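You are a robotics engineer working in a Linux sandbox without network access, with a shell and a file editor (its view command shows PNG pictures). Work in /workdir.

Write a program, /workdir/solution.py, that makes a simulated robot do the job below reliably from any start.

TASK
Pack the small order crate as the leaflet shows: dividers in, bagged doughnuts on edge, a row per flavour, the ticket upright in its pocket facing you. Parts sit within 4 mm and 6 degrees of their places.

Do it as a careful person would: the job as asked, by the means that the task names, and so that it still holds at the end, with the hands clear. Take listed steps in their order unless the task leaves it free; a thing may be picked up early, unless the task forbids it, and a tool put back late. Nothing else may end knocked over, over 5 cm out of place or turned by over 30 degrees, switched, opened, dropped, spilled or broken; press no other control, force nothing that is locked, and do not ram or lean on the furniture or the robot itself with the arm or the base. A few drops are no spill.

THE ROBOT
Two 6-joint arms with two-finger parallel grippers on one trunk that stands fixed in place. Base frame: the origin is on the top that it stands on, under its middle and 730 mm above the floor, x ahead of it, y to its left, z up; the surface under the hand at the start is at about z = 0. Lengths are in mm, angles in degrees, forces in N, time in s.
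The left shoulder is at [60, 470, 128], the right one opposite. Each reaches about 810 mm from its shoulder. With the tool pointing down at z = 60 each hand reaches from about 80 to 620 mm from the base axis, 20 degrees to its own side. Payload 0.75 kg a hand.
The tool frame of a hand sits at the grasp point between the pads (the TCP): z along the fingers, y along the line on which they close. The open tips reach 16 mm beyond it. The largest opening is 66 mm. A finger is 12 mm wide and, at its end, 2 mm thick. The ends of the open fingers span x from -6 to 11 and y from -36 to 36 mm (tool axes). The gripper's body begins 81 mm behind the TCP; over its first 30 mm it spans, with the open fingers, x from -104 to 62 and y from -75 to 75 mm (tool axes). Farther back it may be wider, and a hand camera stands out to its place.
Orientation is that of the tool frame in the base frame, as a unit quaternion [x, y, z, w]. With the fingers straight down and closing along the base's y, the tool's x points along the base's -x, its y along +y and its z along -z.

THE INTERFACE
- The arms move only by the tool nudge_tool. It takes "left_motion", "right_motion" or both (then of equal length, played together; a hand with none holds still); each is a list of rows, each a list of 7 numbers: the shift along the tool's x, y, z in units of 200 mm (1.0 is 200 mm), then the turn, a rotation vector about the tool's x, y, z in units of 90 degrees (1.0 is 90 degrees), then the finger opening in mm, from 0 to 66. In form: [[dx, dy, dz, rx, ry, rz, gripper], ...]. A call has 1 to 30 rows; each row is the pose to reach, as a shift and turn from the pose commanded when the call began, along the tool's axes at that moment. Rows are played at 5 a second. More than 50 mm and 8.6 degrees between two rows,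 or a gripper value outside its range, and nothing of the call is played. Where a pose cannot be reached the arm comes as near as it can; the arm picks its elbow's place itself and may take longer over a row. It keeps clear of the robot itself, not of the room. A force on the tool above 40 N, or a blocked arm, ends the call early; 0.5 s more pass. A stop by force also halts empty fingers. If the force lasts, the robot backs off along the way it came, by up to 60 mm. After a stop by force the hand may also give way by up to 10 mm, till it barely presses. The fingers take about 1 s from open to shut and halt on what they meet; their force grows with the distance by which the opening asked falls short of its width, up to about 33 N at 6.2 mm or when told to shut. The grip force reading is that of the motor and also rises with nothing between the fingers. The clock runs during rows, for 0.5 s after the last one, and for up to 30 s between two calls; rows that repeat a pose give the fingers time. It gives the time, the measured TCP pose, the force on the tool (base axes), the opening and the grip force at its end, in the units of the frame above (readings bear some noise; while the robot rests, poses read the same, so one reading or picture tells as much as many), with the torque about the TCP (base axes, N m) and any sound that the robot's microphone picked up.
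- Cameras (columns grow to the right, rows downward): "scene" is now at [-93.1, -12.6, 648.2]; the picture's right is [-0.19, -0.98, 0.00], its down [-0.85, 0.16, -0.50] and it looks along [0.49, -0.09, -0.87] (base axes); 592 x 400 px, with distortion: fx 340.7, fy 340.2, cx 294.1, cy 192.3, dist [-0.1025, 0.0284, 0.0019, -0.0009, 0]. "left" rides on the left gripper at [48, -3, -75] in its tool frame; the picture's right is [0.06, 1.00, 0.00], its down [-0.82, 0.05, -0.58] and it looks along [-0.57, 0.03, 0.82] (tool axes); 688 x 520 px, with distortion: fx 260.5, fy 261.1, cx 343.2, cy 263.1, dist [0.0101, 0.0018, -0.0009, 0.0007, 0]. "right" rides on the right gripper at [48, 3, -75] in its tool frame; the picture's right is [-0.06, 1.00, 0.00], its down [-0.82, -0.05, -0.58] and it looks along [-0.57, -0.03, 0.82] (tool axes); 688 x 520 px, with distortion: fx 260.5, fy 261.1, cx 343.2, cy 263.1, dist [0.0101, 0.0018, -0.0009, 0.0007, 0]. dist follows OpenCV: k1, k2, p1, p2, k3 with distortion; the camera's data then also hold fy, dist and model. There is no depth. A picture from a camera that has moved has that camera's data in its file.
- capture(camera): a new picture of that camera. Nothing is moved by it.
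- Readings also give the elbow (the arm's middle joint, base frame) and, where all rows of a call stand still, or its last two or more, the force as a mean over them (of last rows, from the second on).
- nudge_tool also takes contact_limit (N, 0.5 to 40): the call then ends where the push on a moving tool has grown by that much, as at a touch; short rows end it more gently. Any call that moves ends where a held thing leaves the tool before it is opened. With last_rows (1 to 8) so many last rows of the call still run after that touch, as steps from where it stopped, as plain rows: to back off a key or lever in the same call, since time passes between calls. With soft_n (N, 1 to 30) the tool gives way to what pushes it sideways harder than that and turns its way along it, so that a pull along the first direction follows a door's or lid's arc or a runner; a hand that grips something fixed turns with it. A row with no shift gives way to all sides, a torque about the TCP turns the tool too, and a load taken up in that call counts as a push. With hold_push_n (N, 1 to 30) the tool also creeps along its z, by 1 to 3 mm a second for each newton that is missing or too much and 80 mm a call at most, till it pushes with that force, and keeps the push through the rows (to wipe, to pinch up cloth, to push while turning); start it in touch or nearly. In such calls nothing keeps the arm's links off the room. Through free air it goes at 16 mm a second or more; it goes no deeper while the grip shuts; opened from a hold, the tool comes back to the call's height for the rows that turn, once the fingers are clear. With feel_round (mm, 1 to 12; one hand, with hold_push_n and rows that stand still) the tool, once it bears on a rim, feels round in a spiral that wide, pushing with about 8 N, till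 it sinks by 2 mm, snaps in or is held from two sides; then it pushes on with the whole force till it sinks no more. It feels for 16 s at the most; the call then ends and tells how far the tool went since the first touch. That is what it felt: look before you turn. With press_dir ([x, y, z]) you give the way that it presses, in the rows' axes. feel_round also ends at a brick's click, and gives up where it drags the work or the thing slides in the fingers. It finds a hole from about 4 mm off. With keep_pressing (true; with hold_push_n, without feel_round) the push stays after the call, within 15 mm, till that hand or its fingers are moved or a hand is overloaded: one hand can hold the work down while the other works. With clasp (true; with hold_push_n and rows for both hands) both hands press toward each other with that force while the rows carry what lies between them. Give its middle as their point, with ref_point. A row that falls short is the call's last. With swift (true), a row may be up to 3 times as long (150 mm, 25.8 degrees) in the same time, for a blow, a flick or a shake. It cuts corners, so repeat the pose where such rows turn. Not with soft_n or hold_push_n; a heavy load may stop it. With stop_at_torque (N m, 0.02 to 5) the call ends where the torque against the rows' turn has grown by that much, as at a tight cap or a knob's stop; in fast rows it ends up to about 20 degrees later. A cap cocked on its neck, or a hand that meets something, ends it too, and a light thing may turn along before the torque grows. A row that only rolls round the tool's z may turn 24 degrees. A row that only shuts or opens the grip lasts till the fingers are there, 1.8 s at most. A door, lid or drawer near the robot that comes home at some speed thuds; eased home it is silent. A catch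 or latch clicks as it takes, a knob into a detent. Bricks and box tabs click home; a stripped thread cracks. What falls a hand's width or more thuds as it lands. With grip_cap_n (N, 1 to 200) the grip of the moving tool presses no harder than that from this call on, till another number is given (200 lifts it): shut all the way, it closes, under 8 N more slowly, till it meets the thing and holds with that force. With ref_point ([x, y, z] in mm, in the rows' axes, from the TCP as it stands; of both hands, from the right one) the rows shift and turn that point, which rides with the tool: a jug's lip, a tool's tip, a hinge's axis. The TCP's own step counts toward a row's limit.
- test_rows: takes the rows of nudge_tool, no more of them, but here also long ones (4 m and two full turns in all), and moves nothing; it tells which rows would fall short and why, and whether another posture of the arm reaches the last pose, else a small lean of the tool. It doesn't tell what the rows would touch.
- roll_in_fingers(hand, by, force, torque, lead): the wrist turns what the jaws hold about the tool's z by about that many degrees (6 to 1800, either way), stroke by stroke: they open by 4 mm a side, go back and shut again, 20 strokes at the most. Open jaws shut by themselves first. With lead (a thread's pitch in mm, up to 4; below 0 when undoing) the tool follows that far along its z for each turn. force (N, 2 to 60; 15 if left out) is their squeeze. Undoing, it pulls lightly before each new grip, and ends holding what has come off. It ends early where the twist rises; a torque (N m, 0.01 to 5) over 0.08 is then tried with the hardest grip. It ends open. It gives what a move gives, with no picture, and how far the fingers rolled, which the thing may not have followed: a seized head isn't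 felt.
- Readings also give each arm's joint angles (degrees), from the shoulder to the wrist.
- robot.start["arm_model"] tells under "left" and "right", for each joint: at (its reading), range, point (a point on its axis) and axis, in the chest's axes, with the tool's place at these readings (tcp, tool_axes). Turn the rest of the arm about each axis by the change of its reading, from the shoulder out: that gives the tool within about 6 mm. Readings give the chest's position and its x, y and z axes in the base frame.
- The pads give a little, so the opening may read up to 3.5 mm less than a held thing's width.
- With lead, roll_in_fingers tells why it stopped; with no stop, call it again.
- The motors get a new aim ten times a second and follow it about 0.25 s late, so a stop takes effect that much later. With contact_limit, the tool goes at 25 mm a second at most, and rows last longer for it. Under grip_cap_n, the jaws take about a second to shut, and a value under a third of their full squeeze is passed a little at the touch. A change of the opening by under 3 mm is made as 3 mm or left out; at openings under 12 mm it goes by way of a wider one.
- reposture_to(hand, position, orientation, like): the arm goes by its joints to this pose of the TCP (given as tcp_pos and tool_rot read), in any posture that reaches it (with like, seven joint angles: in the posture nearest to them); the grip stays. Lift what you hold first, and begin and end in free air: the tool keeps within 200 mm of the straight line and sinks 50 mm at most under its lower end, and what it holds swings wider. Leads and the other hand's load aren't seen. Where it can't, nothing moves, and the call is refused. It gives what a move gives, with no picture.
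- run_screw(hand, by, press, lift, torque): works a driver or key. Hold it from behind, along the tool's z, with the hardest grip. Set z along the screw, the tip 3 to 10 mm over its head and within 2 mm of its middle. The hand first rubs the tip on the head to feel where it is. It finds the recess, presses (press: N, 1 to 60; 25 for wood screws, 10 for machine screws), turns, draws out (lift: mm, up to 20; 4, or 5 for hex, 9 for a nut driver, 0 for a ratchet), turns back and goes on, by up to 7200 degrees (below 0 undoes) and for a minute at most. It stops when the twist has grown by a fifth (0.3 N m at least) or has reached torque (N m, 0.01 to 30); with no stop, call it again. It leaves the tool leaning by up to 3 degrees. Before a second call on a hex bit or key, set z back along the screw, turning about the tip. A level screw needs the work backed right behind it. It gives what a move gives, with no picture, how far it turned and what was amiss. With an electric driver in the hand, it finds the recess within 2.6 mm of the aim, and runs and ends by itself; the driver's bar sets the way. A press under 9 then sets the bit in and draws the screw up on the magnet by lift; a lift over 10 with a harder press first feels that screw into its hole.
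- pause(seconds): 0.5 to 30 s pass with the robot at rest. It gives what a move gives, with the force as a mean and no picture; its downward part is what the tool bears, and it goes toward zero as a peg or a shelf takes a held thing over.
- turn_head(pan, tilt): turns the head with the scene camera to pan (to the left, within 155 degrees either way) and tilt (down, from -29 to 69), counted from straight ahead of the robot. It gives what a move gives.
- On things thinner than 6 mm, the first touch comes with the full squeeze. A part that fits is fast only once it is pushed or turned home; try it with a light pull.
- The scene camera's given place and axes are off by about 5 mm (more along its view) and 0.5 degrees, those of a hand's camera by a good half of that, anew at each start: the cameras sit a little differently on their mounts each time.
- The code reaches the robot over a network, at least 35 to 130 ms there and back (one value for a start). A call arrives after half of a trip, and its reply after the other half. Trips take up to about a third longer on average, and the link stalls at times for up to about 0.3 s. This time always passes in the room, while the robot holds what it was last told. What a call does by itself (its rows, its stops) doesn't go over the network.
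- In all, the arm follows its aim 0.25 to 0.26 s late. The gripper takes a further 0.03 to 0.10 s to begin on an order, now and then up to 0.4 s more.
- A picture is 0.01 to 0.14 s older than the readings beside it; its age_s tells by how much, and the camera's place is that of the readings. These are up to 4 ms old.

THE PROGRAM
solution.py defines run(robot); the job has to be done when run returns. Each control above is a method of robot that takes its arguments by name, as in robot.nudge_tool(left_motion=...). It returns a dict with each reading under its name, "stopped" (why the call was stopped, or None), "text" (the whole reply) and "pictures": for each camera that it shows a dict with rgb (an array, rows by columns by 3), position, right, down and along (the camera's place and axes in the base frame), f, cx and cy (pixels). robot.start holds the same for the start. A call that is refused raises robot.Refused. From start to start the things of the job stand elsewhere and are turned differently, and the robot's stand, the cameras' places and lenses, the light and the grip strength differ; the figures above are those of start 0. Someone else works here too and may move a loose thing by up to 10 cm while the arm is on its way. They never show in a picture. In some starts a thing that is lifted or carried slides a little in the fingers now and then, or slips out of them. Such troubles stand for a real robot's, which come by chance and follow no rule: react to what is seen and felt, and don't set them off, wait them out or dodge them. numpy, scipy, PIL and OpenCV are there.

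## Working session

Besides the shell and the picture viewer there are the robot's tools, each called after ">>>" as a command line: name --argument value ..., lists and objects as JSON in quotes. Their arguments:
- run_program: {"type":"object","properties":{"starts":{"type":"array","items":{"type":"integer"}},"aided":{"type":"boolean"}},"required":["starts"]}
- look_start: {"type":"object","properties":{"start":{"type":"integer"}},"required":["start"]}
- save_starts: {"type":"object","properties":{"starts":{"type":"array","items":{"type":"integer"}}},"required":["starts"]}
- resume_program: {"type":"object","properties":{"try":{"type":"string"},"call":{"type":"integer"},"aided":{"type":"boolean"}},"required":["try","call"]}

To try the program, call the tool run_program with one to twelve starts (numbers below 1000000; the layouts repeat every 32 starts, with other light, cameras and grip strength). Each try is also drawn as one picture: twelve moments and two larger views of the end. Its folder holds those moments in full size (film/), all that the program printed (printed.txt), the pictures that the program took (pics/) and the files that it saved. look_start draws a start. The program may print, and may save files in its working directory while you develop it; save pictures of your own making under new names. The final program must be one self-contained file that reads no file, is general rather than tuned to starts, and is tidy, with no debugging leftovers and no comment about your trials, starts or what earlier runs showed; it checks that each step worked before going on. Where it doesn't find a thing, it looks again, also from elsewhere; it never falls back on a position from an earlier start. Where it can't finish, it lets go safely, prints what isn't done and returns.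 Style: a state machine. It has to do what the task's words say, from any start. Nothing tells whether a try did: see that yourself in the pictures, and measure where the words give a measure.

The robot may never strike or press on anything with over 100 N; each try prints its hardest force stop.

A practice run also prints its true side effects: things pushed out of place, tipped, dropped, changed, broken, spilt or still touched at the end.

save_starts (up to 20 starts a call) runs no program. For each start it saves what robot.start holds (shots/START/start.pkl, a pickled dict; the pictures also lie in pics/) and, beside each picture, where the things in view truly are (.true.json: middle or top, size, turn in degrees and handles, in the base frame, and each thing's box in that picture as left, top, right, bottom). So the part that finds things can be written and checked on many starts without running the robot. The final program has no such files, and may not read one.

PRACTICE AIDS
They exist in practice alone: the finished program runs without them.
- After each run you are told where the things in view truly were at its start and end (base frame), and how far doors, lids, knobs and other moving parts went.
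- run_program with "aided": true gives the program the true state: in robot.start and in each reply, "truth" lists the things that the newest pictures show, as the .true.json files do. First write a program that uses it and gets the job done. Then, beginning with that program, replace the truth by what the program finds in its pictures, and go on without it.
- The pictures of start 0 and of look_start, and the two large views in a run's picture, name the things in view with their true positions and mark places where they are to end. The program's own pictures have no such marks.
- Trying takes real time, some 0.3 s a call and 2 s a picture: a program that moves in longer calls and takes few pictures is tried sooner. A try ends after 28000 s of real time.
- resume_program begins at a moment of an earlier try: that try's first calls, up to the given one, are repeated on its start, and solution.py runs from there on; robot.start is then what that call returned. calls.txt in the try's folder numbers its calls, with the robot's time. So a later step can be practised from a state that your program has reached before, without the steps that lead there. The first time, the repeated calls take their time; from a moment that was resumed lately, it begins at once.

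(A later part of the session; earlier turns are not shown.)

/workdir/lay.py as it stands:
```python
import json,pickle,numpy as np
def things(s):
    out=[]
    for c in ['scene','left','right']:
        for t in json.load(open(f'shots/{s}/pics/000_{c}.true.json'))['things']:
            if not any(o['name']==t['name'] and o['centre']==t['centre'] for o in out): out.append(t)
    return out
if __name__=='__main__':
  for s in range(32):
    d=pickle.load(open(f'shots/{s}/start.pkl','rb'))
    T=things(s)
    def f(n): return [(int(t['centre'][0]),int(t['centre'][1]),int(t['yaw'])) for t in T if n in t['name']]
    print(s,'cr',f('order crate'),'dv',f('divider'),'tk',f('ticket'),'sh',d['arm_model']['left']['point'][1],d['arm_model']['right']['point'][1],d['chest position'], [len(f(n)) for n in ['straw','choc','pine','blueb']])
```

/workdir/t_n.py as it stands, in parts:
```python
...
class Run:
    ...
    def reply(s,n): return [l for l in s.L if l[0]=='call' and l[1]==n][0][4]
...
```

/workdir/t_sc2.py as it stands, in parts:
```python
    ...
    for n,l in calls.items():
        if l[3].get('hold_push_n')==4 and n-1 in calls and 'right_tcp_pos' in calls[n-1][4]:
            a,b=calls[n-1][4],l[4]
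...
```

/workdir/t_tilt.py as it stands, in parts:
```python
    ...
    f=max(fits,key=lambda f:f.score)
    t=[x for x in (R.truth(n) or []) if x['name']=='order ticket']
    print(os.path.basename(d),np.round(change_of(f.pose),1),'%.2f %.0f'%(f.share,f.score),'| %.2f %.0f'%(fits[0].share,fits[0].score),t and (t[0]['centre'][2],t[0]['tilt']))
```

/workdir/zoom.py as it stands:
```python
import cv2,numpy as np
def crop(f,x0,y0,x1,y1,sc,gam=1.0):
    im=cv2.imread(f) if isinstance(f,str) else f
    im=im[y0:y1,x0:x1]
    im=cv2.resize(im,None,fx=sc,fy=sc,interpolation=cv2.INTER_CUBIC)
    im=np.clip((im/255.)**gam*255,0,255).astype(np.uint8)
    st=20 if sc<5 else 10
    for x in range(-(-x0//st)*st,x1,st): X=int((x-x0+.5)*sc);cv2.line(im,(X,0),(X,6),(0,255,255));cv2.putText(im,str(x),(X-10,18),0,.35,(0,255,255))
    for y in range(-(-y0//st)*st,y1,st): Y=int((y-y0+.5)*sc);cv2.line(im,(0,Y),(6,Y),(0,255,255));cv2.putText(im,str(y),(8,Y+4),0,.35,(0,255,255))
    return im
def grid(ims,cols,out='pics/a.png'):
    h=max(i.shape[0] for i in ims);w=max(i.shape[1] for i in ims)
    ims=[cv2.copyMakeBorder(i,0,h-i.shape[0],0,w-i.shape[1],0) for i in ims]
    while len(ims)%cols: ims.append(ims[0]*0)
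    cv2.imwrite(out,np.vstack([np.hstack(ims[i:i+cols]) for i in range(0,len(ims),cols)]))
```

View /workdir/runs/051_start196/film.png

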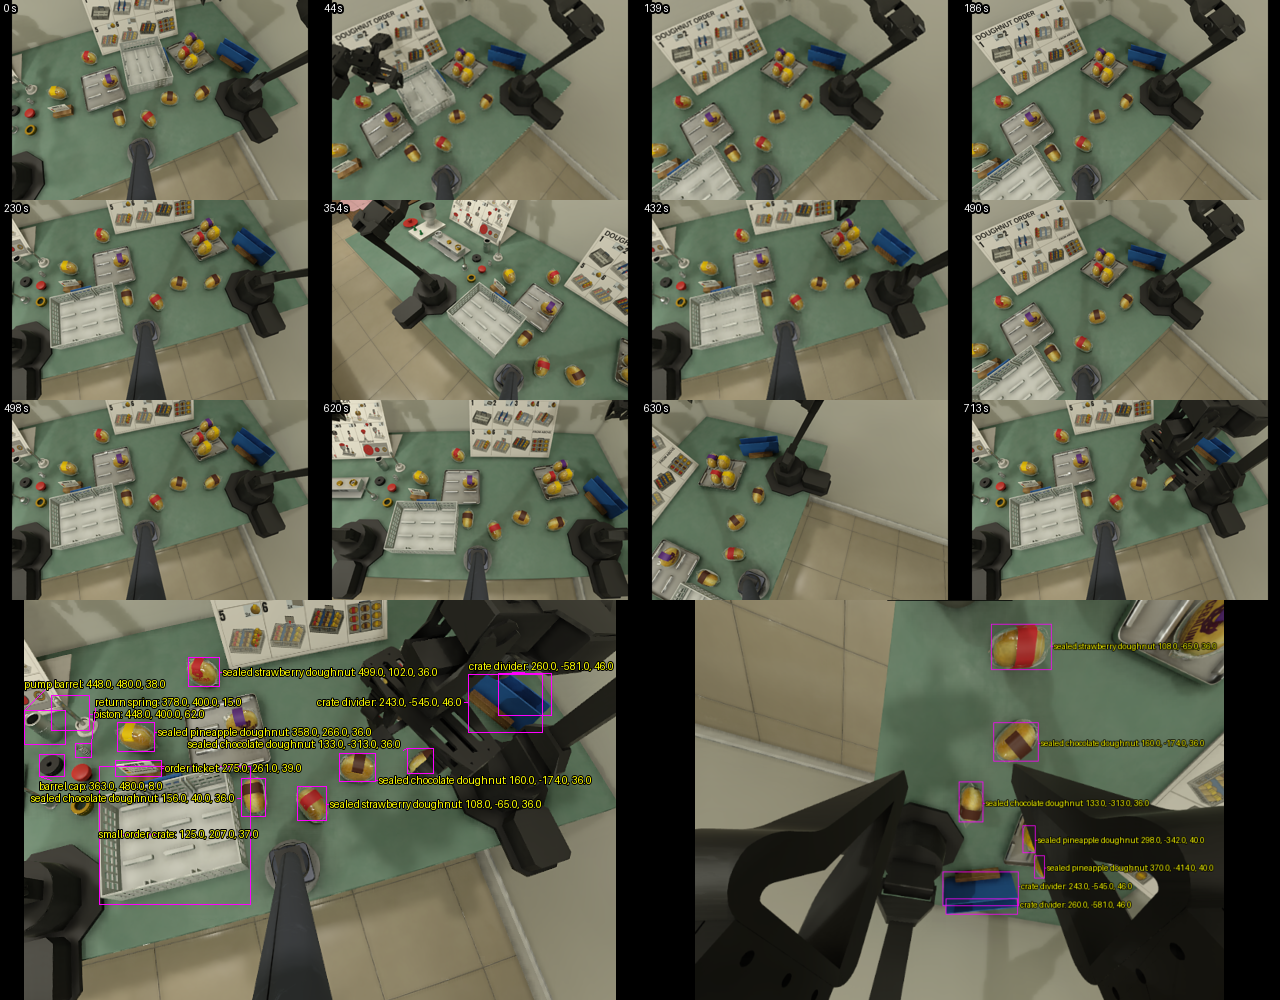

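```bash
cd /workdir && grep -v "^      " runs/051_start205/notes.txt | cut -c1-260 | sed -n '/^\[9[0-9]\]/,$p' | head -50; echo ------; grep -v "^      " runs/051_start216/notes.txt | cut -c1-230 | sed -n 13,48p
```

```text
[92] grasp 40.8
[97] crate left 0.72 [ 1.   0.4 -0.6  0.1 -0.3  0. ]
[97] held 0.83 [ 0.1 -0.  -0. ] slid +0.2 [ 0.2 -0.1 -0.2] true-err [-0.5  1.   0.1 -0.8] tilt 0
[100] hover [-1.4  0.3 -2.8  0.4  0.2 -0.3]
[102] held 0.79 [ 0. -0. -0.] slid +0.4 [ 0.1 -0.  -0.2] true-err [ 0.1  0.2  0.8 -0.7] tilt 0
[102] feet [-12.7 -13. ]
[102] entered True [-0.7 -0.7 62.9 -0.   0.2  0.3] w 40.8
[104] seated True [-0.6 -0.4 -1.2 -0.3  0.3  0. ] w 40.8
[109] crate left 0.82 [ 0.1  0.2 -0.3  0.1 -0.  -0. ]
[109] check the middle strawberry doughnut 0.49 score 0.44 [-0.1  0.8 -0. ] true-err [ 0.1 -0.9 -0.9 -0. ] tilt 0
[109] plan strawberry [ 462. -567.] right lean 0 True grasp rest 1 cost 0.0 the near strawberry doughnut true-err [-1.9 -7.   0.   3.3] tilt 0
[113] part 0.54 score 0.50 [ 0.5  3.9  0.   0.   0.  -3.2] true-err [-1.7 -3.2  0.   0.1] tilt 0
[116] part 0.00 score 0.00 [ 0.  0.  0.  0.  0. -0.] true-err [ 28.5  46.6  15.  -13.9] tilt 90
[116] TROUBLE grasp: the strawberry is not where it was
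[127] crate scene 0.48 [ 0.1 -0.1  0.5  0.  -0.  -0.2]
[127] map suspects [array([ 459.4, -553.7]), array([ 259.8, -460.1]), array([ 575.3, -261.4]), array([ 580.3, -153. ]), array([575.9,  57. ])] trays [array([ 325.3, -325.6]), array([332.3, 176.9])] 
[133] examine strawberry [ 459.4 -553.7] score 0.55 share 0.67 (array([ 512.1, -584.7,   17. ]), array([-6.4, 99.8,  2.9]), 'TRUE [ 510. -584.   21.] tilt 90 yaw 103.0')
[133] plan strawberry [ 512.1 -584.7] right lean 0 False scoop rest 1 cost 7.6 [ 430. -490.] true-err [ 1.1  1.9 -0.5 -0.8] tilt 90
[136] part 0.44 score 0.31 [ 1.8  0.  -0.9  0.  -1.1 -0. ] true-err [ 2.9  2.8 -0.5 -1.7] tilt 90
[139] part 0.35 score 0.22 [0.8 0.  0.6 0.  0.1 0. ] true-err [ 3.7  2.2 -0.5 -1.6] tilt 90
[143] stroke [  0.3 -22.5  38.6   0.5   0.2  -0. ]
[145] scoop 56.7
[147] scoop 54.6
[152] carried true-err [ 2.6 -2.6 -5.4 -0.1] tilt 9
  reply nudge_tool {'right hand out of reach, approached as far as the arm can': 'row 9 (row 9: joint 6 at its end (1 is at the shoulder); short by 2.0 mm and 6.0 degrees)'}
[153] TROUBLE set_down: the right arm was stopped (right hand out of reach, approached as far as the arm can: row 9 (row 9: joint 6 at its end (1 is at the shoulder); short by 2.0 mm and 6.0 degrees))
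[165] crate scene 0.47 [ 0.  -0.2  0.2  0.  -0.  -0.1]
[166] carried true-err [ 2.4 -3.2 -4.9 -0. ] tilt 8
  reply nudge_tool {'right hand out of reach, approached as far as the arm can': 'row 9 (row 9: joint 6 at its end (1 is at the shoulder); short by 4.0 mm and 6.0 degrees)'}
[167] TROUBLE set_down: the right arm was stopped (right hand out of reach, approached as far as the arm can: row 9 (row 9: joint 6 at its end (1 is at the shoulder); short by 4.0 mm and 6.0 degrees))
[187] crate scene 0.48 [ 0.   0.1  0.1  0.  -0.  -0. ]
[188] carried true-err [ 2.8 -2.8 -4.8  0.2] tilt 8
  reply nudge_tool {'right hand out of reach, approached as far as the arm can': 'row 9 (row 9: joint 6 at its end (1 is at the shoulder); short by 3.0 mm and 6.0 degrees)'}
[189] TROUBLE set_down: the right arm was stopped (right hand out of reach, approached as far as the arm can: row 9 (row 9: joint 6 at its end (1 is at the shoulder); short by 3.0 mm and 6.0 degrees))
[209] crate scene 0.47 [-0.  -0.1  0.1  0.  -0.  -0.1]
[210] carried true-err [ 2.2 -3.  -4.8  0. ] tilt 8
  reply nudge_tool {'right hand out of reach, approached as far as the arm can': 'row 9 (row 9: joint 6 at its end (1 is at the shoulder); short by 4.0 mm and 6.0 degrees)'}
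[211] TROUBLE set_down: the right arm was stopped (right hand out of reach, approached as far as the arm can: row 9 (row 9: joint 6 at its end (1 is at the shoulder); short by 4.0 mm and 6.0 degrees))
[231] crate scene 0.48 [ 0.   0.1  0.   0.  -0.  -0.1]
[232] carried true-err [ 2.6 -3.  -5.7  0.1] tilt 9
  reply nudge_tool {'right hand out of reach, approached as far as the arm can': 'row 10 (row 10: joint 6 at its end (1 is at the shoulder); short by 2.0 mm and 6.0 degrees)'}
[233] TROUBLE set_down: the right arm was stopped (right hand out of reach, approached as far as the arm can: row 10 (row 10: joint 6 at its end (1 is at the shoulder); short by 2.0 mm and 6.0 degrees))
[253] crate scene 0.49 [ 0.1 -0.1  0.   0.  -0.  -0.1]
[254] carried true-err [ 3.  -3.  -5.1  0.2] tilt 9
  reply nudge_tool {'right hand out of reach, approached as far as the arm can': 'row 10 (row 10: joint 6 at its end (1 is at the shoulder); short by 2.0 mm and 6.0 degrees)'}
[255] TROUBLE set_down: the right arm was stopped (right hand out of reach, approached as far as the arm can: row 10 (row 10: joint 6 at its end (1 is at the shoulder); short by 2.0 mm and 6.0 degrees))
ped (right hand out of reach, approached as far as the arm can: row 10 (row 10: joint 6 at its end (1 is at the shoulder); short by 2.0 mm and 6.0 degrees))

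During handling of the above exception, another exception occurred:

------
[24] crate left 0.69 [-1.5  0.5  0.6  0.1  0.3  0.1]
[24] pocket 4.9230623
[24] map suspects [array([298.4, 416.6]), array([ 574.8, -204. ]), array([227.7, 535.4]), array([ 368. , -400.4]), array([330.8, 743.5])] trays [array([331.2, 229.1]), array([ 333.8, -267. ])] 
[24] plan crate [206.5  -6.4] right lean 15 True grasp rest 1 cost 1.7 [210. -10.] true-err [2.8 0.2 0.  0.3] tilt 0
[28] crate right 0.63 [-0.7 -1.3 -0.3 -0.1  0.   0. ]
[31] crate right 0.69 [-0.9  0.7 -0.4 -0.1 -0.1 -0. ]
[36] grasp 2.4
[40] carried true-err [ -8.4  -0.9 130.8  -0.3] tilt 9
  reply nudge_tool {'stopped in row 5 (right hand)': 'the held thing left the tool; the commanded pose is now the measured one'}
[41] TROUBLE set_down: the right arm was stopped (stopped: stopped in row 5 (right hand): the held thing left the tool; the commanded pose is now the measured one)
[54] crate scene 0.52 [ 0.   0.3 -0.1 -0.  -0.  -0. ]
[54] map suspects [array([298.1, 416.2]), array([ 573.2, -204.4]), array([226.6, 535.2]), array([578.6, -96.2]), array([ 374.7, -404.4])] trays [array([330.2, 228.4]), array([ 332.8, -267.2])] 
[54] plan crate [214.4  -0.7] right lean 0 True grasp rest 1 cost 12.0 [210. -10.] true-err [ 2.1  1.2  0.  -0.2] tilt 0
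[57] crate right 0.67 [-0.2 -0.5 -0.3 -0.1 -0.   0.1]
[60] crate right 0.61 [-0.3  0.3 -0.2 -0.1 -0.  -0. ]
[65] grasp 9.6
[65] TROUBLE grasp: the fingers missed the crate
[78] crate scene 0.53 [ 0.   0.2 -0.2 -0.  -0.   0. ]
[78] map suspects [array([298. , 415.5]), array([ 571.9, -204.6]), array([226.3, 534.6]), array([578.8, -96.8]), array([ 370.7, -402.6])] trays [array([328.7, 228.3]), array([ 332.6, -267.2])] 
[78] plan crate [213.1  -0.1] left lean 0 True grasp rest 1 cost 12.3 [210. -10.] true-err [ 1.6  1.5  0.  -0.2] tilt 0
[81] crate left 0.75 [-0.7 -0.3  0.  -0.   0.1 -0.1]
[84] crate left 0.71 [ 0.2 -0.3 -0.2 -0.   0.1  0.1]
[89] grasp 9.6
[89] TROUBLE grasp: the fingers missed the crate
[140] crate scene 0.53 [ 0.   0.3  0.  -0.  -0.   0. ]
[140] map suspects [array([297.4, 415.4]), array([ 571.4, -204.5]), array([226.9, 534.4]), array([577.8, -96.2]), array([ 363. , -399.9])] trays [array([328.5, 228.5]), array([ 332.5, -267.5])] 
[140] plan crate [210.2  -0. ] right lean 15 True grasp rest 1 cost 2.4 [210. -10.] true-err [ 1.7  2.4  0.  -0.1] tilt 0
[142] crate right 0.64 [-0.1 -0.4 -0.3 -0.1 -0.   0. ]
[145] crate right 0.64 [-0.6  0.2  0.1  0.  -0.   0. ]
[150] grasp 9.6
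[150] TROUBLE grasp: the fingers missed the crate
[201] crate scene 0.52 [-0.   0.2 -0.1 -0.  -0.   0. ]
[201] map suspects [array([298.1, 415. ]), array([ 572.1, -205.2]), array([226.8, 534.5]), array([578.5, -96.8]), array([ 370.2, -403.9])] trays [array([327.7, 228.3]), array([ 332.4, -267.3])] 
[201] plan crate [206.4   0.1] right lean -15 True grasp rest 1 cost 2.7 [210. -10.] true-err [1.7 2.3 0.  0.7] tilt 0
[203] crate right 0.67 [ 0.3 -0.2 -0.3 -0.1 -0.   0. ]
[206] crate right 0.58 [ 0.   0.3 -0.2 -0.1  0.  -0. ]
```

```bash
cd /workdir && cat t_plan2.py; cat t_n.py; cat dev.py | head -60
```

```text
from dev import *
from lay import things
import sys
from multiprocessing import Pool
def desc(p):
    if p.side is None: return 'NONE'
    T=p.hold.tool;lean=np.degrees(np.arctan2(T[2,0],-T[2,2]))*-1
    return '%s%d%s%s'%(p.side[0],round(lean),'' if p.hold.square else 't','' if p.place else '>')+('(%.0f)'%p.cost if p.cost>2.5 else '')
def world(s):
    v=View('scene',pic(f'shots/{s}/pics/000_scene.png'),Balance());c=find_crate(v);T=things(s)
    B=[(KINDS['crate'].body,c)]+[(TRAY,f.pose) for f in find_trays(v,c)]+[(DIVIDER,f.pose) for f in find_dividers(v,2)[:2]]+[(TICKET,f.pose) for f in find_tickets(v)[:1]]
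    B+=[(TICKET_BLOCK,p) for b,p in B if b is TICKET]+[(DIVIDER_HOLDER,p@shift(y=20)) for b,p in B if b is DIVIDER][:1]
    B+=[(DOUGHNUT,f.pose) for fl in FLAVOURS for f in find_doughnuts(v,fl)]
    C=clutter_of([v],B);C[:,260:]=np.minimum(C[:,260:],np.where(GRID[:,260:,0]<200,10,np.where(GRID[:,260:,0]<400,30,130)))
    return C,[(b,p) for b,p in B if b is TRAY or b is TICKET_BLOCK or b is DIVIDER_HOLDER],T
def one(s):
    C,B,T=W[s];P=[];t0=time.time()
    for t in T:
        n=t['name'];k=[k for k in KINDS if k+' doughnut' in n or n.endswith(k)]
        if k and k[0]=='crate': crate=standing(*t['centre'][:2],0,t['yaw'])@shift(y=-3.5)
        elif k: P.append(Part(KINDS[k[0]],standing(*t['centre'],t['yaw']+90*(k[0]=='divider'))))
    o='%2d'%s
    if abs(yaw_of(crate)+90)>20: crate=standing(260,np.mean([p[1,3] for b,p in B if b is TRAY]) if sum(b is TRAY for b,p in B)==2 else -50,0,-90);o+='*'
    cal=Calibration({});done=[]
    for step in STEPS:
        step=list(step);o+=' |'
        for _ in range(7):
            if not step: break
            pl=Planner(cal,Room(C,B+[(p.kind.body,p.pose) for p in P]+[(q,crate) for q in CRATE_PIECES]),[])
            plan=pl.next_move([p for p in P if p.kind is step[0].kind],step,crate);o+=' '+desc(plan)
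            if plan.side:
                hi=pl.above(plan.side,plan.part.pose@plan.hold.tool@shift(z=-50),rise_of(plan.part.kind,plan.part.pose)-40)[1]
                if hi is not None:
                    q=cal.joints(plan.side,hi);st=pl.strains(plan.side,[HOME,*pl.route(plan.side,HOME,q)]);ex=st.max()-st[-1]
                    if ex>0.5: o+='[EX%.1f]'%ex
            if plan.side is None: break
            if plan.cost>5: o+='@%d,%d'%(*plan.part.pose[:2,3],)
            if plan.place: P.remove(plan.part);step=[q for q in step if q is not plan.place]
            else: plan.part.pose=plan.goal
    return o+' %.0fs'%(time.time()-t0)
if not os.path.exists('world.pkl'):
    with Pool(2) as p: W=p.map(world,range(32))
    pickle.dump([(C,[({8:0}.get(0,[k for k in('TRAY','TICKET_BLOCK','DIVIDER_HOLDER') if np.array_equal(globals()[k],b)][0]),p) for b,p in B],T) for C,B,T in W],open('world.pkl','wb'))
W=[(C,[(globals()[k],p) for k,p in B],T) for C,B,T in pickle.load(open('world.pkl','rb'))]
if __name__=='__main__':
    with Pool(2) as p: print('\n'.join(p.map(one,list(map(int,sys.argv[1:])) or range(32))))
from dev import *
import sys
class Run:
    def __init__(s,run):
        s.dir=glob.glob(f'runs/{run}*')[0];s.L=pickle.load(open(s.dir+'/log.pkl','rb'))
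        fs=[f for f in sorted(glob.glob(s.dir+'/pics/*.png'),key=lambda f:int(os.path.basename(f).split('_')[0])) if not os.path.basename(f).startswith('000')]
        caps=[(l[1],l[3]['camera']) for l in s.L if l[0]=='call' and l[2]=='capture']
        s.files={};k=0
        for n,c in caps:
            while k<len(fs) and c not in os.path.basename(fs[k]): k+=1
            if k<len(fs): s.files[n]=(c,fs[k]);k+=1
        s.bal={}
    def view(s,n):
        c,f=s.files[n]
        if c not in s.bal:
            s.bal[c]=Balance()
            for cc,ff in [x for x in s.files.values() if x[0]==c][:8]: s.bal[c].correct(pic(ff)['rgb'])
        v=View(c,pic(f),s.bal[c])
        for l in s.L:
            if l[0]!='call' and l[1]==n: v.pose,v.doubt=l[3],l[4]
        return v
    def notes(s,n=None,what=None): return [l for l in s.L if l[0]!='call' and (n is None or l[1]==n) and (what is None or l[0]==what)]
    def overlay(s,n,sc=1):
        v=s.view(n);im=canvas(v,sc)
        for l in s.notes(n):
            if not l[5]: continue
            P=l[5][0]
            if l[0]=='crate': dots(im,v,crate_shape,P,sc,(255,0,255))
            elif l[0]=='held': dots(im,v,KINDS[l[7]].held_shape,P,sc,(0,255,255))
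            elif l[0] in('part','check'): dots(im,v,(KINDS[l[7]].loose_look if l[0]=='part' else KINDS[l[7]].packed_look).shape,inv(v.pose)@P,sc,(255,0,0))
        cv2.putText(im,str(n),(5,20),0,.7,(0,255,255),2)
        return im
    def truth(s,n): 
        T=None
        for l in s.L:
            if l[0]=='call' and l[1]<=n: T=l[4].get('truth',T)
        return T
    def reply(s,n): return [l for l in s.L if l[0]=='call' and l[1]==n][0][4]
def true_pose(t):
    n = t["name"]
    if "order crate" in n: return standing(*t["centre"][:2], 0, t["yaw"]) @ shift(y=-3.5)
    return standing(*t["centre"], t["yaw"] + 90 * n.endswith("divider"))
if __name__=='__main__':
    R=Run(sys.argv[1]);sc=float(os.environ.get('SC',1))
    grid([R.overlay(int(n),sc) for n in sys.argv[2:]],int(os.environ.get('C',2)))
import build,json,glob,pickle,time,os
open('/workdir/_all.py','w').write(build.source())
from _all import *
from zoom import crop,grid
np.set_printoptions(precision=2,suppress=True,linewidth=200)
def pic(f):
    d=json.load(open(f.replace('.png','.json')));d['rgb']=cv2.imread(f)[...,::-1].copy();return d
def canvas(v,sc=1):
    return cv2.resize(np.clip(v.rgb[...,::-1]*1.3,0,255).astype(np.uint8),None,fx=sc,fy=sc,interpolation=cv2.INTER_CUBIC if sc>1 else cv2.INTER_AREA)
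def dots(im,v,shape,M,sc=1,col=(0,0,255),r=1):
    for e in shape(inv(M)[:3,3]):
        P=apply(M,e.points);uv=v.pixels(P);ok=(P[:,2]>15)&(v.sample(e.cover,uv,1)<.5)
        for u in (uv[ok]+.5)*sc-.5: cv2.circle(im,tuple(np.round(u*16).astype(int)),int(r*12),col,-1,cv2.LINE_AA,4)
    return im
```

```bash
cd /workdir && export OMP_NUM_THREADS=1 OPENBLAS_NUM_THREADS=1 && sed -n 1,50p parts/p2_kinematics.py && python - <<'E'
from t_n import *
R=Run('051_start205')
for n in range(147,155):
    r=R.reply(n);print(n,np.array(r['right_joint angles']),r['right_tcp_pos'])
print(R.L[0][4].keys())
R=Run('051_start220')
last=None
for l in R.L:
    if l[0]=='call' and 'truth' in l[4]:
        T=[t for t in l[4]['truth'] if 'ticket' in t['name']]
        s=str([(t['name'],t['centre'],t['tilt'],t['yaw']) for t in T if t['name']=='order ticket'])
        if T and s!=last and s!='[]': print(l[1],l[2],s);last=s
E
grep -n "plan\|TROUBLE" runs/051_start220/notes.txt | cut -c1-170 | sed -n 1,60p
```

```text
# ---------------------------------------------------------------------------- the arms' geometry

SIDES = ("left", "right")
SHOULDERS = {"left": np.array([60.0, 470, 128]), "right": np.array([60.0, -470, 128])}
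UPPER_ARM, FOREARM, HAND = np.array([59.55, 0, 300]), 300.0, 199.7
JOINT_LOW = np.array([-135, -99, 20, -170, 12, -170])
JOINT_HIGH = np.array([135, 66, 172, 170, 122, 170])
DOWN = turn(1, 180)


def links(side, joints):
    """The frames of the shoulder, the elbow, the wrist and the tool."""
    shoulder = frame(SHOULDERS[side]) @ turn(2, joints[0]) @ turn(1, joints[1])
    elbow = shoulder @ frame(UPPER_ARM) @ turn(1, joints[2])
    wrist = elbow @ shift(z=FOREARM) @ turn(2, joints[3]) @ turn(1, joints[4])
    return shoulder, elbow, wrist, wrist @ turn(2, joints[5]) @ shift(z=HAND)


def tool_at(side, joints):
    return links(side, joints)[-1]


def joints_at(side, tool):
    """The elbow-up posture for a pose of the tool; the arm is stretched where that is too far."""
    wrist = tool[:3, 3] - HAND * tool[:3, 2] - SHOULDERS[side]
    upper, kink = norm(UPPER_ARM), np.arctan2(UPPER_ARM[0], UPPER_ARM[2])
    bend = np.arccos(np.clip((wrist @ wrist - upper ** 2 - FOREARM ** 2) / (2 * upper * FOREARM), -1, 1))
    lean = np.arctan2(norm(wrist[:2]), wrist[2]) - np.arctan2(FOREARM * np.sin(bend), upper + FOREARM * np.cos(bend))
    waist, shoulder, elbow = np.array([np.arctan2(wrist[1], wrist[0]), lean - kink, bend + kink]) / RAD
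    rest = (turn(2, waist) @ turn(1, shoulder + elbow)).T @ tool
    hand = np.arctan2(rest[1, 2], rest[0, 2]), np.arccos(np.clip(rest[2, 2], -1, 1)), np.arctan2(rest[2, 1], -rest[2, 0])
    return np.r_[waist, shoulder, elbow, np.array(hand) / RAD]


def within_limits(joints):
    return bool(((joints > JOINT_LOW) & (joints < JOINT_HIGH)).all())


def reading_of(reply, side):
    return frame(reply[f"{side}_tcp_pos"], Rotation.from_quat(reply[f"{side}_tool_rot"]).as_matrix())


class Calibration:
    """A Kalman filter over what the readings leave out, and over the crate's place.

    For each arm it holds the error of its foot, of its joints' zeros and of its camera's mount,
    and for the head that of its camera's mount.
    """
    ARM = [1.5, 1.5, 1.5, 0.35, 0.35, 0.1, 1.2, 0.5, 0.7, 3.0, 1.0, 2.5, 2.0, 2.3, 3.3, 0.2, 0.2, 0.2]
    FOOT, ZEROS, MOUNT = slice(0, 6), slice(6, 12), slice(12, 18)
147 [ -18.3   19.6    0.   101.2   16.9   42.9 -128. ] [522.0, -581.3, 50.8]
148 [ -18.3   19.5    0.   101.2   17.2   42.6 -128.4] [523.3, -581.1, 51.4]
149 [ -18.4   16.3    0.    98.8   15.7   48.6 -126.3] [520.0, -580.1, 85.3]
150 [ -18.8    7.7    0.   101.7   17.8   44.2 -128.6] [521.9, -582.5, 145.1]
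151 [ -1.    0.4   0.  111.1 -11.   55.1  61.8] [447.4, -508.0, 126.3]
152 [  7.8  -3.3   0.  115.5 -25.3  61.  153.7] [417.0, -496.5, 134.9]
153 [  8.9   0.2   0.  128.9 -40.8  40.9 175.1] [417.5, -500.6, 66.6]
154 [  8.9   0.2   0.  129.  -40.7  40.8 175. ] [416.9, -500.0, 66.0]
dict_keys(['stopped', 'time_s', 'left_tcp_pos', 'left_tool_rot', 'left_ft_force', 'left_ft_torque', 'left_grip_width', 'left_gripper_force', 'left_joint angles', 'left_elbow', 'right_tcp_pos', 'right_tool_rot', 'right_ft_force', 'right_ft_torque', 'right_grip_width', 'right_gripper_force', 'right_joint angles', 'right_elbow', 'chest position', 'chest axes', 'head pan, tilt', 'truth'])
1 reposture_to [('order ticket', [298.0, 132.0, 39.0], 0, -90.0)]
691 nudge_tool [('order ticket', [299.0, 132.0, 39.0], 0, -90.0)]
693 nudge_tool [('order ticket', [299.0, 131.0, 70.0], 0, -90.0)]
694 nudge_tool [('order ticket', [299.0, 130.0, 134.0], 0, -90.0)]
695 nudge_tool [('order ticket', [475.0, -284.0, 135.0], 0, -89.0)]
697 test_rows [('order ticket', [474.0, -284.0, 135.0], 0, -89.0)]
698 nudge_tool [('order ticket', [460.0, -289.0, 124.0], 0, -90.0)]
699 nudge_tool [('order ticket', [457.0, -285.0, 110.0], 0, -89.0)]
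700 nudge_tool [('order ticket', [457.0, -282.0, 99.0], 8, -90.0)]
701 nudge_tool [('order ticket', [457.0, -280.0, 96.0], 13, -90.0)]
703 nudge_tool [('order ticket', [458.0, -282.0, 92.0], 18, -90.0)]
704 nudge_tool [('order ticket', [458.0, -283.0, 90.0], 21, -90.0)]
705 nudge_tool [('order ticket', [459.0, -283.0, 90.0], 21, -90.0)]
707 nudge_tool [('order ticket', [457.0, -290.0, 128.0], 23, -89.0)]
708 nudge_tool [('order ticket', [472.0, -291.0, 138.0], 23, -89.0)]
710 test_rows [('order ticket', [473.0, -291.0, 139.0], 23, -89.0)]
711 nudge_tool [('order ticket', [462.0, -290.0, 124.0], 1, -91.0)]
712 nudge_tool [('order ticket', [460.0, -285.0, 111.0], 1, -90.0)]
713 nudge_tool [('order ticket', [461.0, -284.0, 103.0], 2, -91.0)]
714 nudge_tool [('order ticket', [462.0, -283.0, 99.0], 8, -91.0)]
716 nudge_tool [('order ticket', [462.0, -283.0, 99.0], 9, -90.0)]
717 nudge_tool [('order ticket', [460.0, -288.0, 122.0], 6, -90.0)]
718 nudge_tool [('order ticket', [475.0, -287.0, 133.0], 6, -90.0)]
720 nudge_tool [('order ticket', [204.0, -43.0, 211.0], 25, -51.0)]
721 nudge_tool [('order ticket', [297.0, 134.0, 135.0], 7, -90.0)]
723 nudge_tool [('order ticket', [299.0, 131.0, 65.0], 4, -90.0)]
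724 nudge_tool [('order ticket', [299.0, 134.0, 56.0], 2, -90.0)]
725 nudge_tool [('order ticket', [299.0, 135.0, 56.0], 1, -90.0)]
726 nudge_tool [('order ticket', [299.0, 135.0, 55.0], 0, -90.0)]
727 nudge_tool [('order ticket', [300.0, 135.0, 55.0], 0, -90.0)]
728 nudge_tool [('order ticket', [294.0, 135.0, 55.0], 10, -90.0)]
729 nudge_tool [('order ticket', [251.0, 134.0, 13.0], 114, -90.0)]
30:[24] plan divider [ 324.8 -690.2] right lean 0 True grasp rest 1 cost 0.0 the left divider true-err [-3.2  1.8  0.   0.1] tilt 0
44:[53] plan divider [ 324.7 -650.2] right lean 0 True grasp rest 1 cost 0.0 the right divider true-err [-3.3  1.8  0.   0.1] tilt 0
58:[81] plan strawberry [128.1 -24. ] right lean 0 True grasp rest 1 cost 0.0 the near strawberry doughnut true-err [-1.4  1.7  0.   0.9] tilt 0
71:[112] plan strawberry [106.5  93.8] right lean -12 True grasp rest 1 cost 0.2 the far strawberry doughnut true-err [-0.1  4.1  0.   0. ] tilt 0
84:[141] plan strawberry [ 353.7 -486.2] right lean 30 True grasp rest 1 cost 0.7 the middle strawberry doughnut true-err [-6.3 -1.2 -4.  -1.4] tilt 0
97:[171] plan chocolate [ 162.5 -599.9] right lean 0 True grasp rest 1 cost 0.0 the middle chocolate doughnut true-err [-5.8  3.7  0.  -3. ] tilt 0
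110:[199] plan chocolate [218.2 222.9] left lean 0 True grasp rest 1 cost 2.3 [ 100. -100.] true-err [5.4 6.1 0.  0.5] tilt 0
116:[223] plan chocolate [  99.2 -102.9] right lean 0 True grasp rest 1 cost 0.0 the near chocolate doughnut true-err [0.2 2.8 0.  1. ] tilt 0
129:[251] plan chocolate [376.5 128.7] left lean 0 True grasp rest 1 cost 2.3 [ 100. -100.] true-err [-2.6 -1.   0.  -2.6] tilt 0
135:[273] plan chocolate [ 100.5 -100.8] right lean 0 True grasp rest 1 cost 0.0 the far chocolate doughnut true-err [-0.2  1.9  0.   0.2] tilt 0
148:[301] plan pineapple [ 117.4 -213.3] right lean 0 True grasp rest 1 cost 0.0 the near pineapple doughnut true-err [-2.8  3.3  0.   2.9] tilt 0
161:[327] plan pineapple [ 225.2 -764. ] right lean 0 True grasp rest 1 cost 0.0 the far pineapple doughnut true-err [1.  1.7 0.  1.9] tilt 0
174:[353] plan pineapple [  98.1 -336.1] right lean 10 False grasp rest 1 cost 2.5 [  70. -130.] true-err [ 3.5  2.1  0.  -5.4] tilt 0
179:[364] TROUBLE grasp: the right arm was stopped (stopped: stopped in row 6 (right hand): the held thing left the tool; the commanded pose is now the measured one)
186:[385] plan pineapple [  93.  -334.9] right lean 0 False grasp rest 1 cost 2.0 [ 100. -160.] true-err [ 4.1 -0.6  0.   0.5] tilt 0
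191:[399] TROUBLE set_down: the right arm was stopped (stopped: stopped in row 9 (right hand): the held thing left the tool; the commanded pose is now the measured one)
198:[416] plan pineapple [ 223.5 -285.6] right lean 135 False grasp rest 0 cost 12.3 [ 160. -190.] true-err [-3.  -3.4  0.  -0. ] tilt 180
204:[441] plan pineapple [ 161.  -187.3] right lean 135 False grasp rest 0 cost 12.0 [ 130. -130.] true-err [ 4.  -0.7  0.   0. ] tilt 90
210:[468] plan pineapple [ 132.  -130.6] right lean 135 False grasp rest 0 cost 12.1 [ 100. -130.] 
216:[496] plan pineapple [ 101.1 -125.2] left lean 45 False grasp rest 1 cost 3.2 [130. -70.] true-err [  4.7   0.8   0.  -68.5] tilt 90
222:[529] plan pineapple [130.6 -70. ] right lean 0 True grasp rest 1 cost 0.0 the middle pineapple doughnut true-err [-1.6  3.1  0.7  0.5] tilt 0
227:[541] TROUBLE grasp: the right arm was stopped (stopped: stopped in row 9 (right hand): the held thing left the tool; the commanded pose is now the measured one)
234:[599] plan pineapple [ 183.  -114.4] right lean 0 False scoop rest 1 cost 4.5 [ 130. -100.] true-err [-1.8  2.5 -0.5 -2.5] tilt 90
242:[623] plan pineapple [159.5 -90. ] right lean 0 False scoop rest 1 cost 3.4 [ 130. -100.] true-err [-1.8  3.2 -0.5 -0.1] tilt 90
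250:[652] plan pineapple [125.2 -97.6] right lean 0 True grasp rest 1 cost 0.0 the middle pineapple doughnut true-err [ 2.8 -0.4  0.5 -1.8] tilt 0
263:[680] plan ticket [296.2 135.1] right lean 30 True grasp rest 1 cost 0.7 the ticket true-err [-3.1 -1.8  0.   0.5] tilt 0
286:[730] plan ticket [296.1 138.7] right lean 40 True grasp rest 1 cost 1.3 the ticket true-err [-4.7 45.1 26.  -0.1] tilt 114
288:[732] TROUBLE approach: the ticket is not where it was
293:[741] TROUBLE choose: no ticket is in sight
298:[747] TROUBLE choose: no ticket is in sight
304:[791] plan ticket [294.5 131. ] right lean 55 True grasp rest 1 cost 2.5 the ticket true-err [ 3.  43.5 26.   0.5] tilt 114
306:[794] TROUBLE approach: the ticket is not where it was
312:[841] plan ticket [294.3 131.3] right lean 30 True grasp rest 1 cost 4.7 the ticket true-err [ 2.7 43.3 26.   0.8] tilt 114
314:[844] TROUBLE approach: the ticket is not where it was
320:[891] plan ticket [294.5 131.3] right lean 40 True grasp rest 1 cost 5.3 the ticket true-err [ 2.7 43.5 26.   0.5] tilt 114
322:[894] TROUBLE approach: the ticket is not where it was
328:[941] plan ticket [294.5 131.4] right lean 55 True grasp rest 1 cost 6.5 the ticket true-err [ 2.6 43.5 26.   0.2] tilt 114
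330:[944] TROUBLE approach: the ticket is not where it was
342:    note(job, "TROUBLE", None, f"{state}: {trouble}")
```

```bash
cd /workdir && export OMP_NUM_THREADS=1 OPENBLAS_NUM_THREADS=1 && sed -n 263,287p runs/051_start220/notes.txt | cut -c1-240; grep -n "^\[6[2-9][0-9]\] \(crate\|check\)" runs/051_start220/notes.txt | cut -c1-200; python t_n.py 051_start220 696 702 709 715
```

```text
[680] plan ticket [296.2 135.1] right lean 30 True grasp rest 1 cost 0.7 the ticket true-err [-3.1 -1.8  0.   0.5] tilt 0
[683] part 0.67 score 0.62 [ 2.6 -0.4  0.   0.   0.  -0.6] true-err [-0.5 -2.2  0.  -0.1] tilt 0
[686] part 0.59 score 0.48 [-0.1 -0.1  0.   0.   0.   0.2] true-err [-0.6 -2.3  0.   0.1] tilt 0
[691] grasp 1.0
[692] held 0.87 [ 0.4 -0.1 -0.1] slid +0.7 [ 0.4  0.  -0. ] true-err [-0.7 -0.9  0.   0.3] tilt 0
[696] crate right 0.68 [ 0.9  0.3 -0.3  0.1 -0.  -0.1]
[696] held 0.91 [-0.  0.  0.] slid +0.0 [-0.  0.  0.] true-err [-1.6 -0.2 -0.9 -0. ] tilt 0
[699] hover [ 0.8  0.3 -1.2 -0.1  0.1 -0.1]
[702] held 0.89 [ 4.7 -6.1 -8.3] slid +21.6 [ 4.7 -6.1 -8.3] true-err [-6.7  0.   1.   0.9] tilt 13
[702] feet [-17.   -8.7]
[702] entered True [-4.6  0.1 11.9  0.7 -6.8 -0.2] w 1.0
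[705] seated False [-8.8  2.1  5.6  0.7  1.8 -0.5] w 1.0
[709] crate right 0.64 [ 3.7  2.1 -0.7  0.1 -0.1 -0.7]
[709] held 0.84 [ 11.2   5.1 -24.2] slid +10.4 [ 11.2   5.1 -24.2] true-err [-7.4  0.8 -4.7  0.1] tilt 23
[712] hover [ 0.1  0.6 -0.7 -0.2 -0.3 -0. ]
[715] held 0.40 [-4.8  3.5  1.9] slid +7.6 [-4.8  3.5  1.9] true-err [ 1.5  4.3 -3.   1.4] tilt 8
[715] feet [-2.1 -5.8]
[715] entered False [-5.   3.9 21.   0.3  3.  -0.5] w 1.0
[715] seated False [-5.   3.9 21.   0.3  3.  -0.5] w 1.0
[719] crate right 0.59 [-1.1  2.3  0.1  0.1  0.  -0. ]
[719] held 0.02 [ 0. -0. -0.] slid +4.0 [-1.7 -1.9  2.3] true-err [-2.9  1.9 -0.2  1. ] tilt 6
[722] held 0.41 [-1.7 -2.   2.3] slid +8.9 [-1.7 -2.   2.3] true-err [ 0.9 -6.   0.8  1.4] tilt 7
[722] carried true-err [-1.4 -3.7 -1.2  0.2] tilt 7
[730] plan ticket [296.1 138.7] right lean 40 True grasp rest 1 cost 1.3 the ticket true-err [-4.7 45.1 26.  -0.1] tilt 114
[732] part 0.30 score 0.12 [ 6.4 -1.6  0.   0.   0.   0.9] true-err [ 1.8 43.5 26.   0.9] tilt 114
254:[669] crate right 0.74 [ 4.7  2.7 -0.   0.  -0.1  0.2]
261:[680] crate right 0.77 [ 0.5  0.2  0.  -0.  -0.   0. ]
262:[680] check the middle pineapple doughnut 0.53 score 0.51 [-0.1 -0.4  0.5] true-err [ 0.1  1.  -0.7  1. ] tilt 0
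268:[696] crate right 0.68 [ 0.9  0.3 -0.3  0.1 -0.  -0.1]
```

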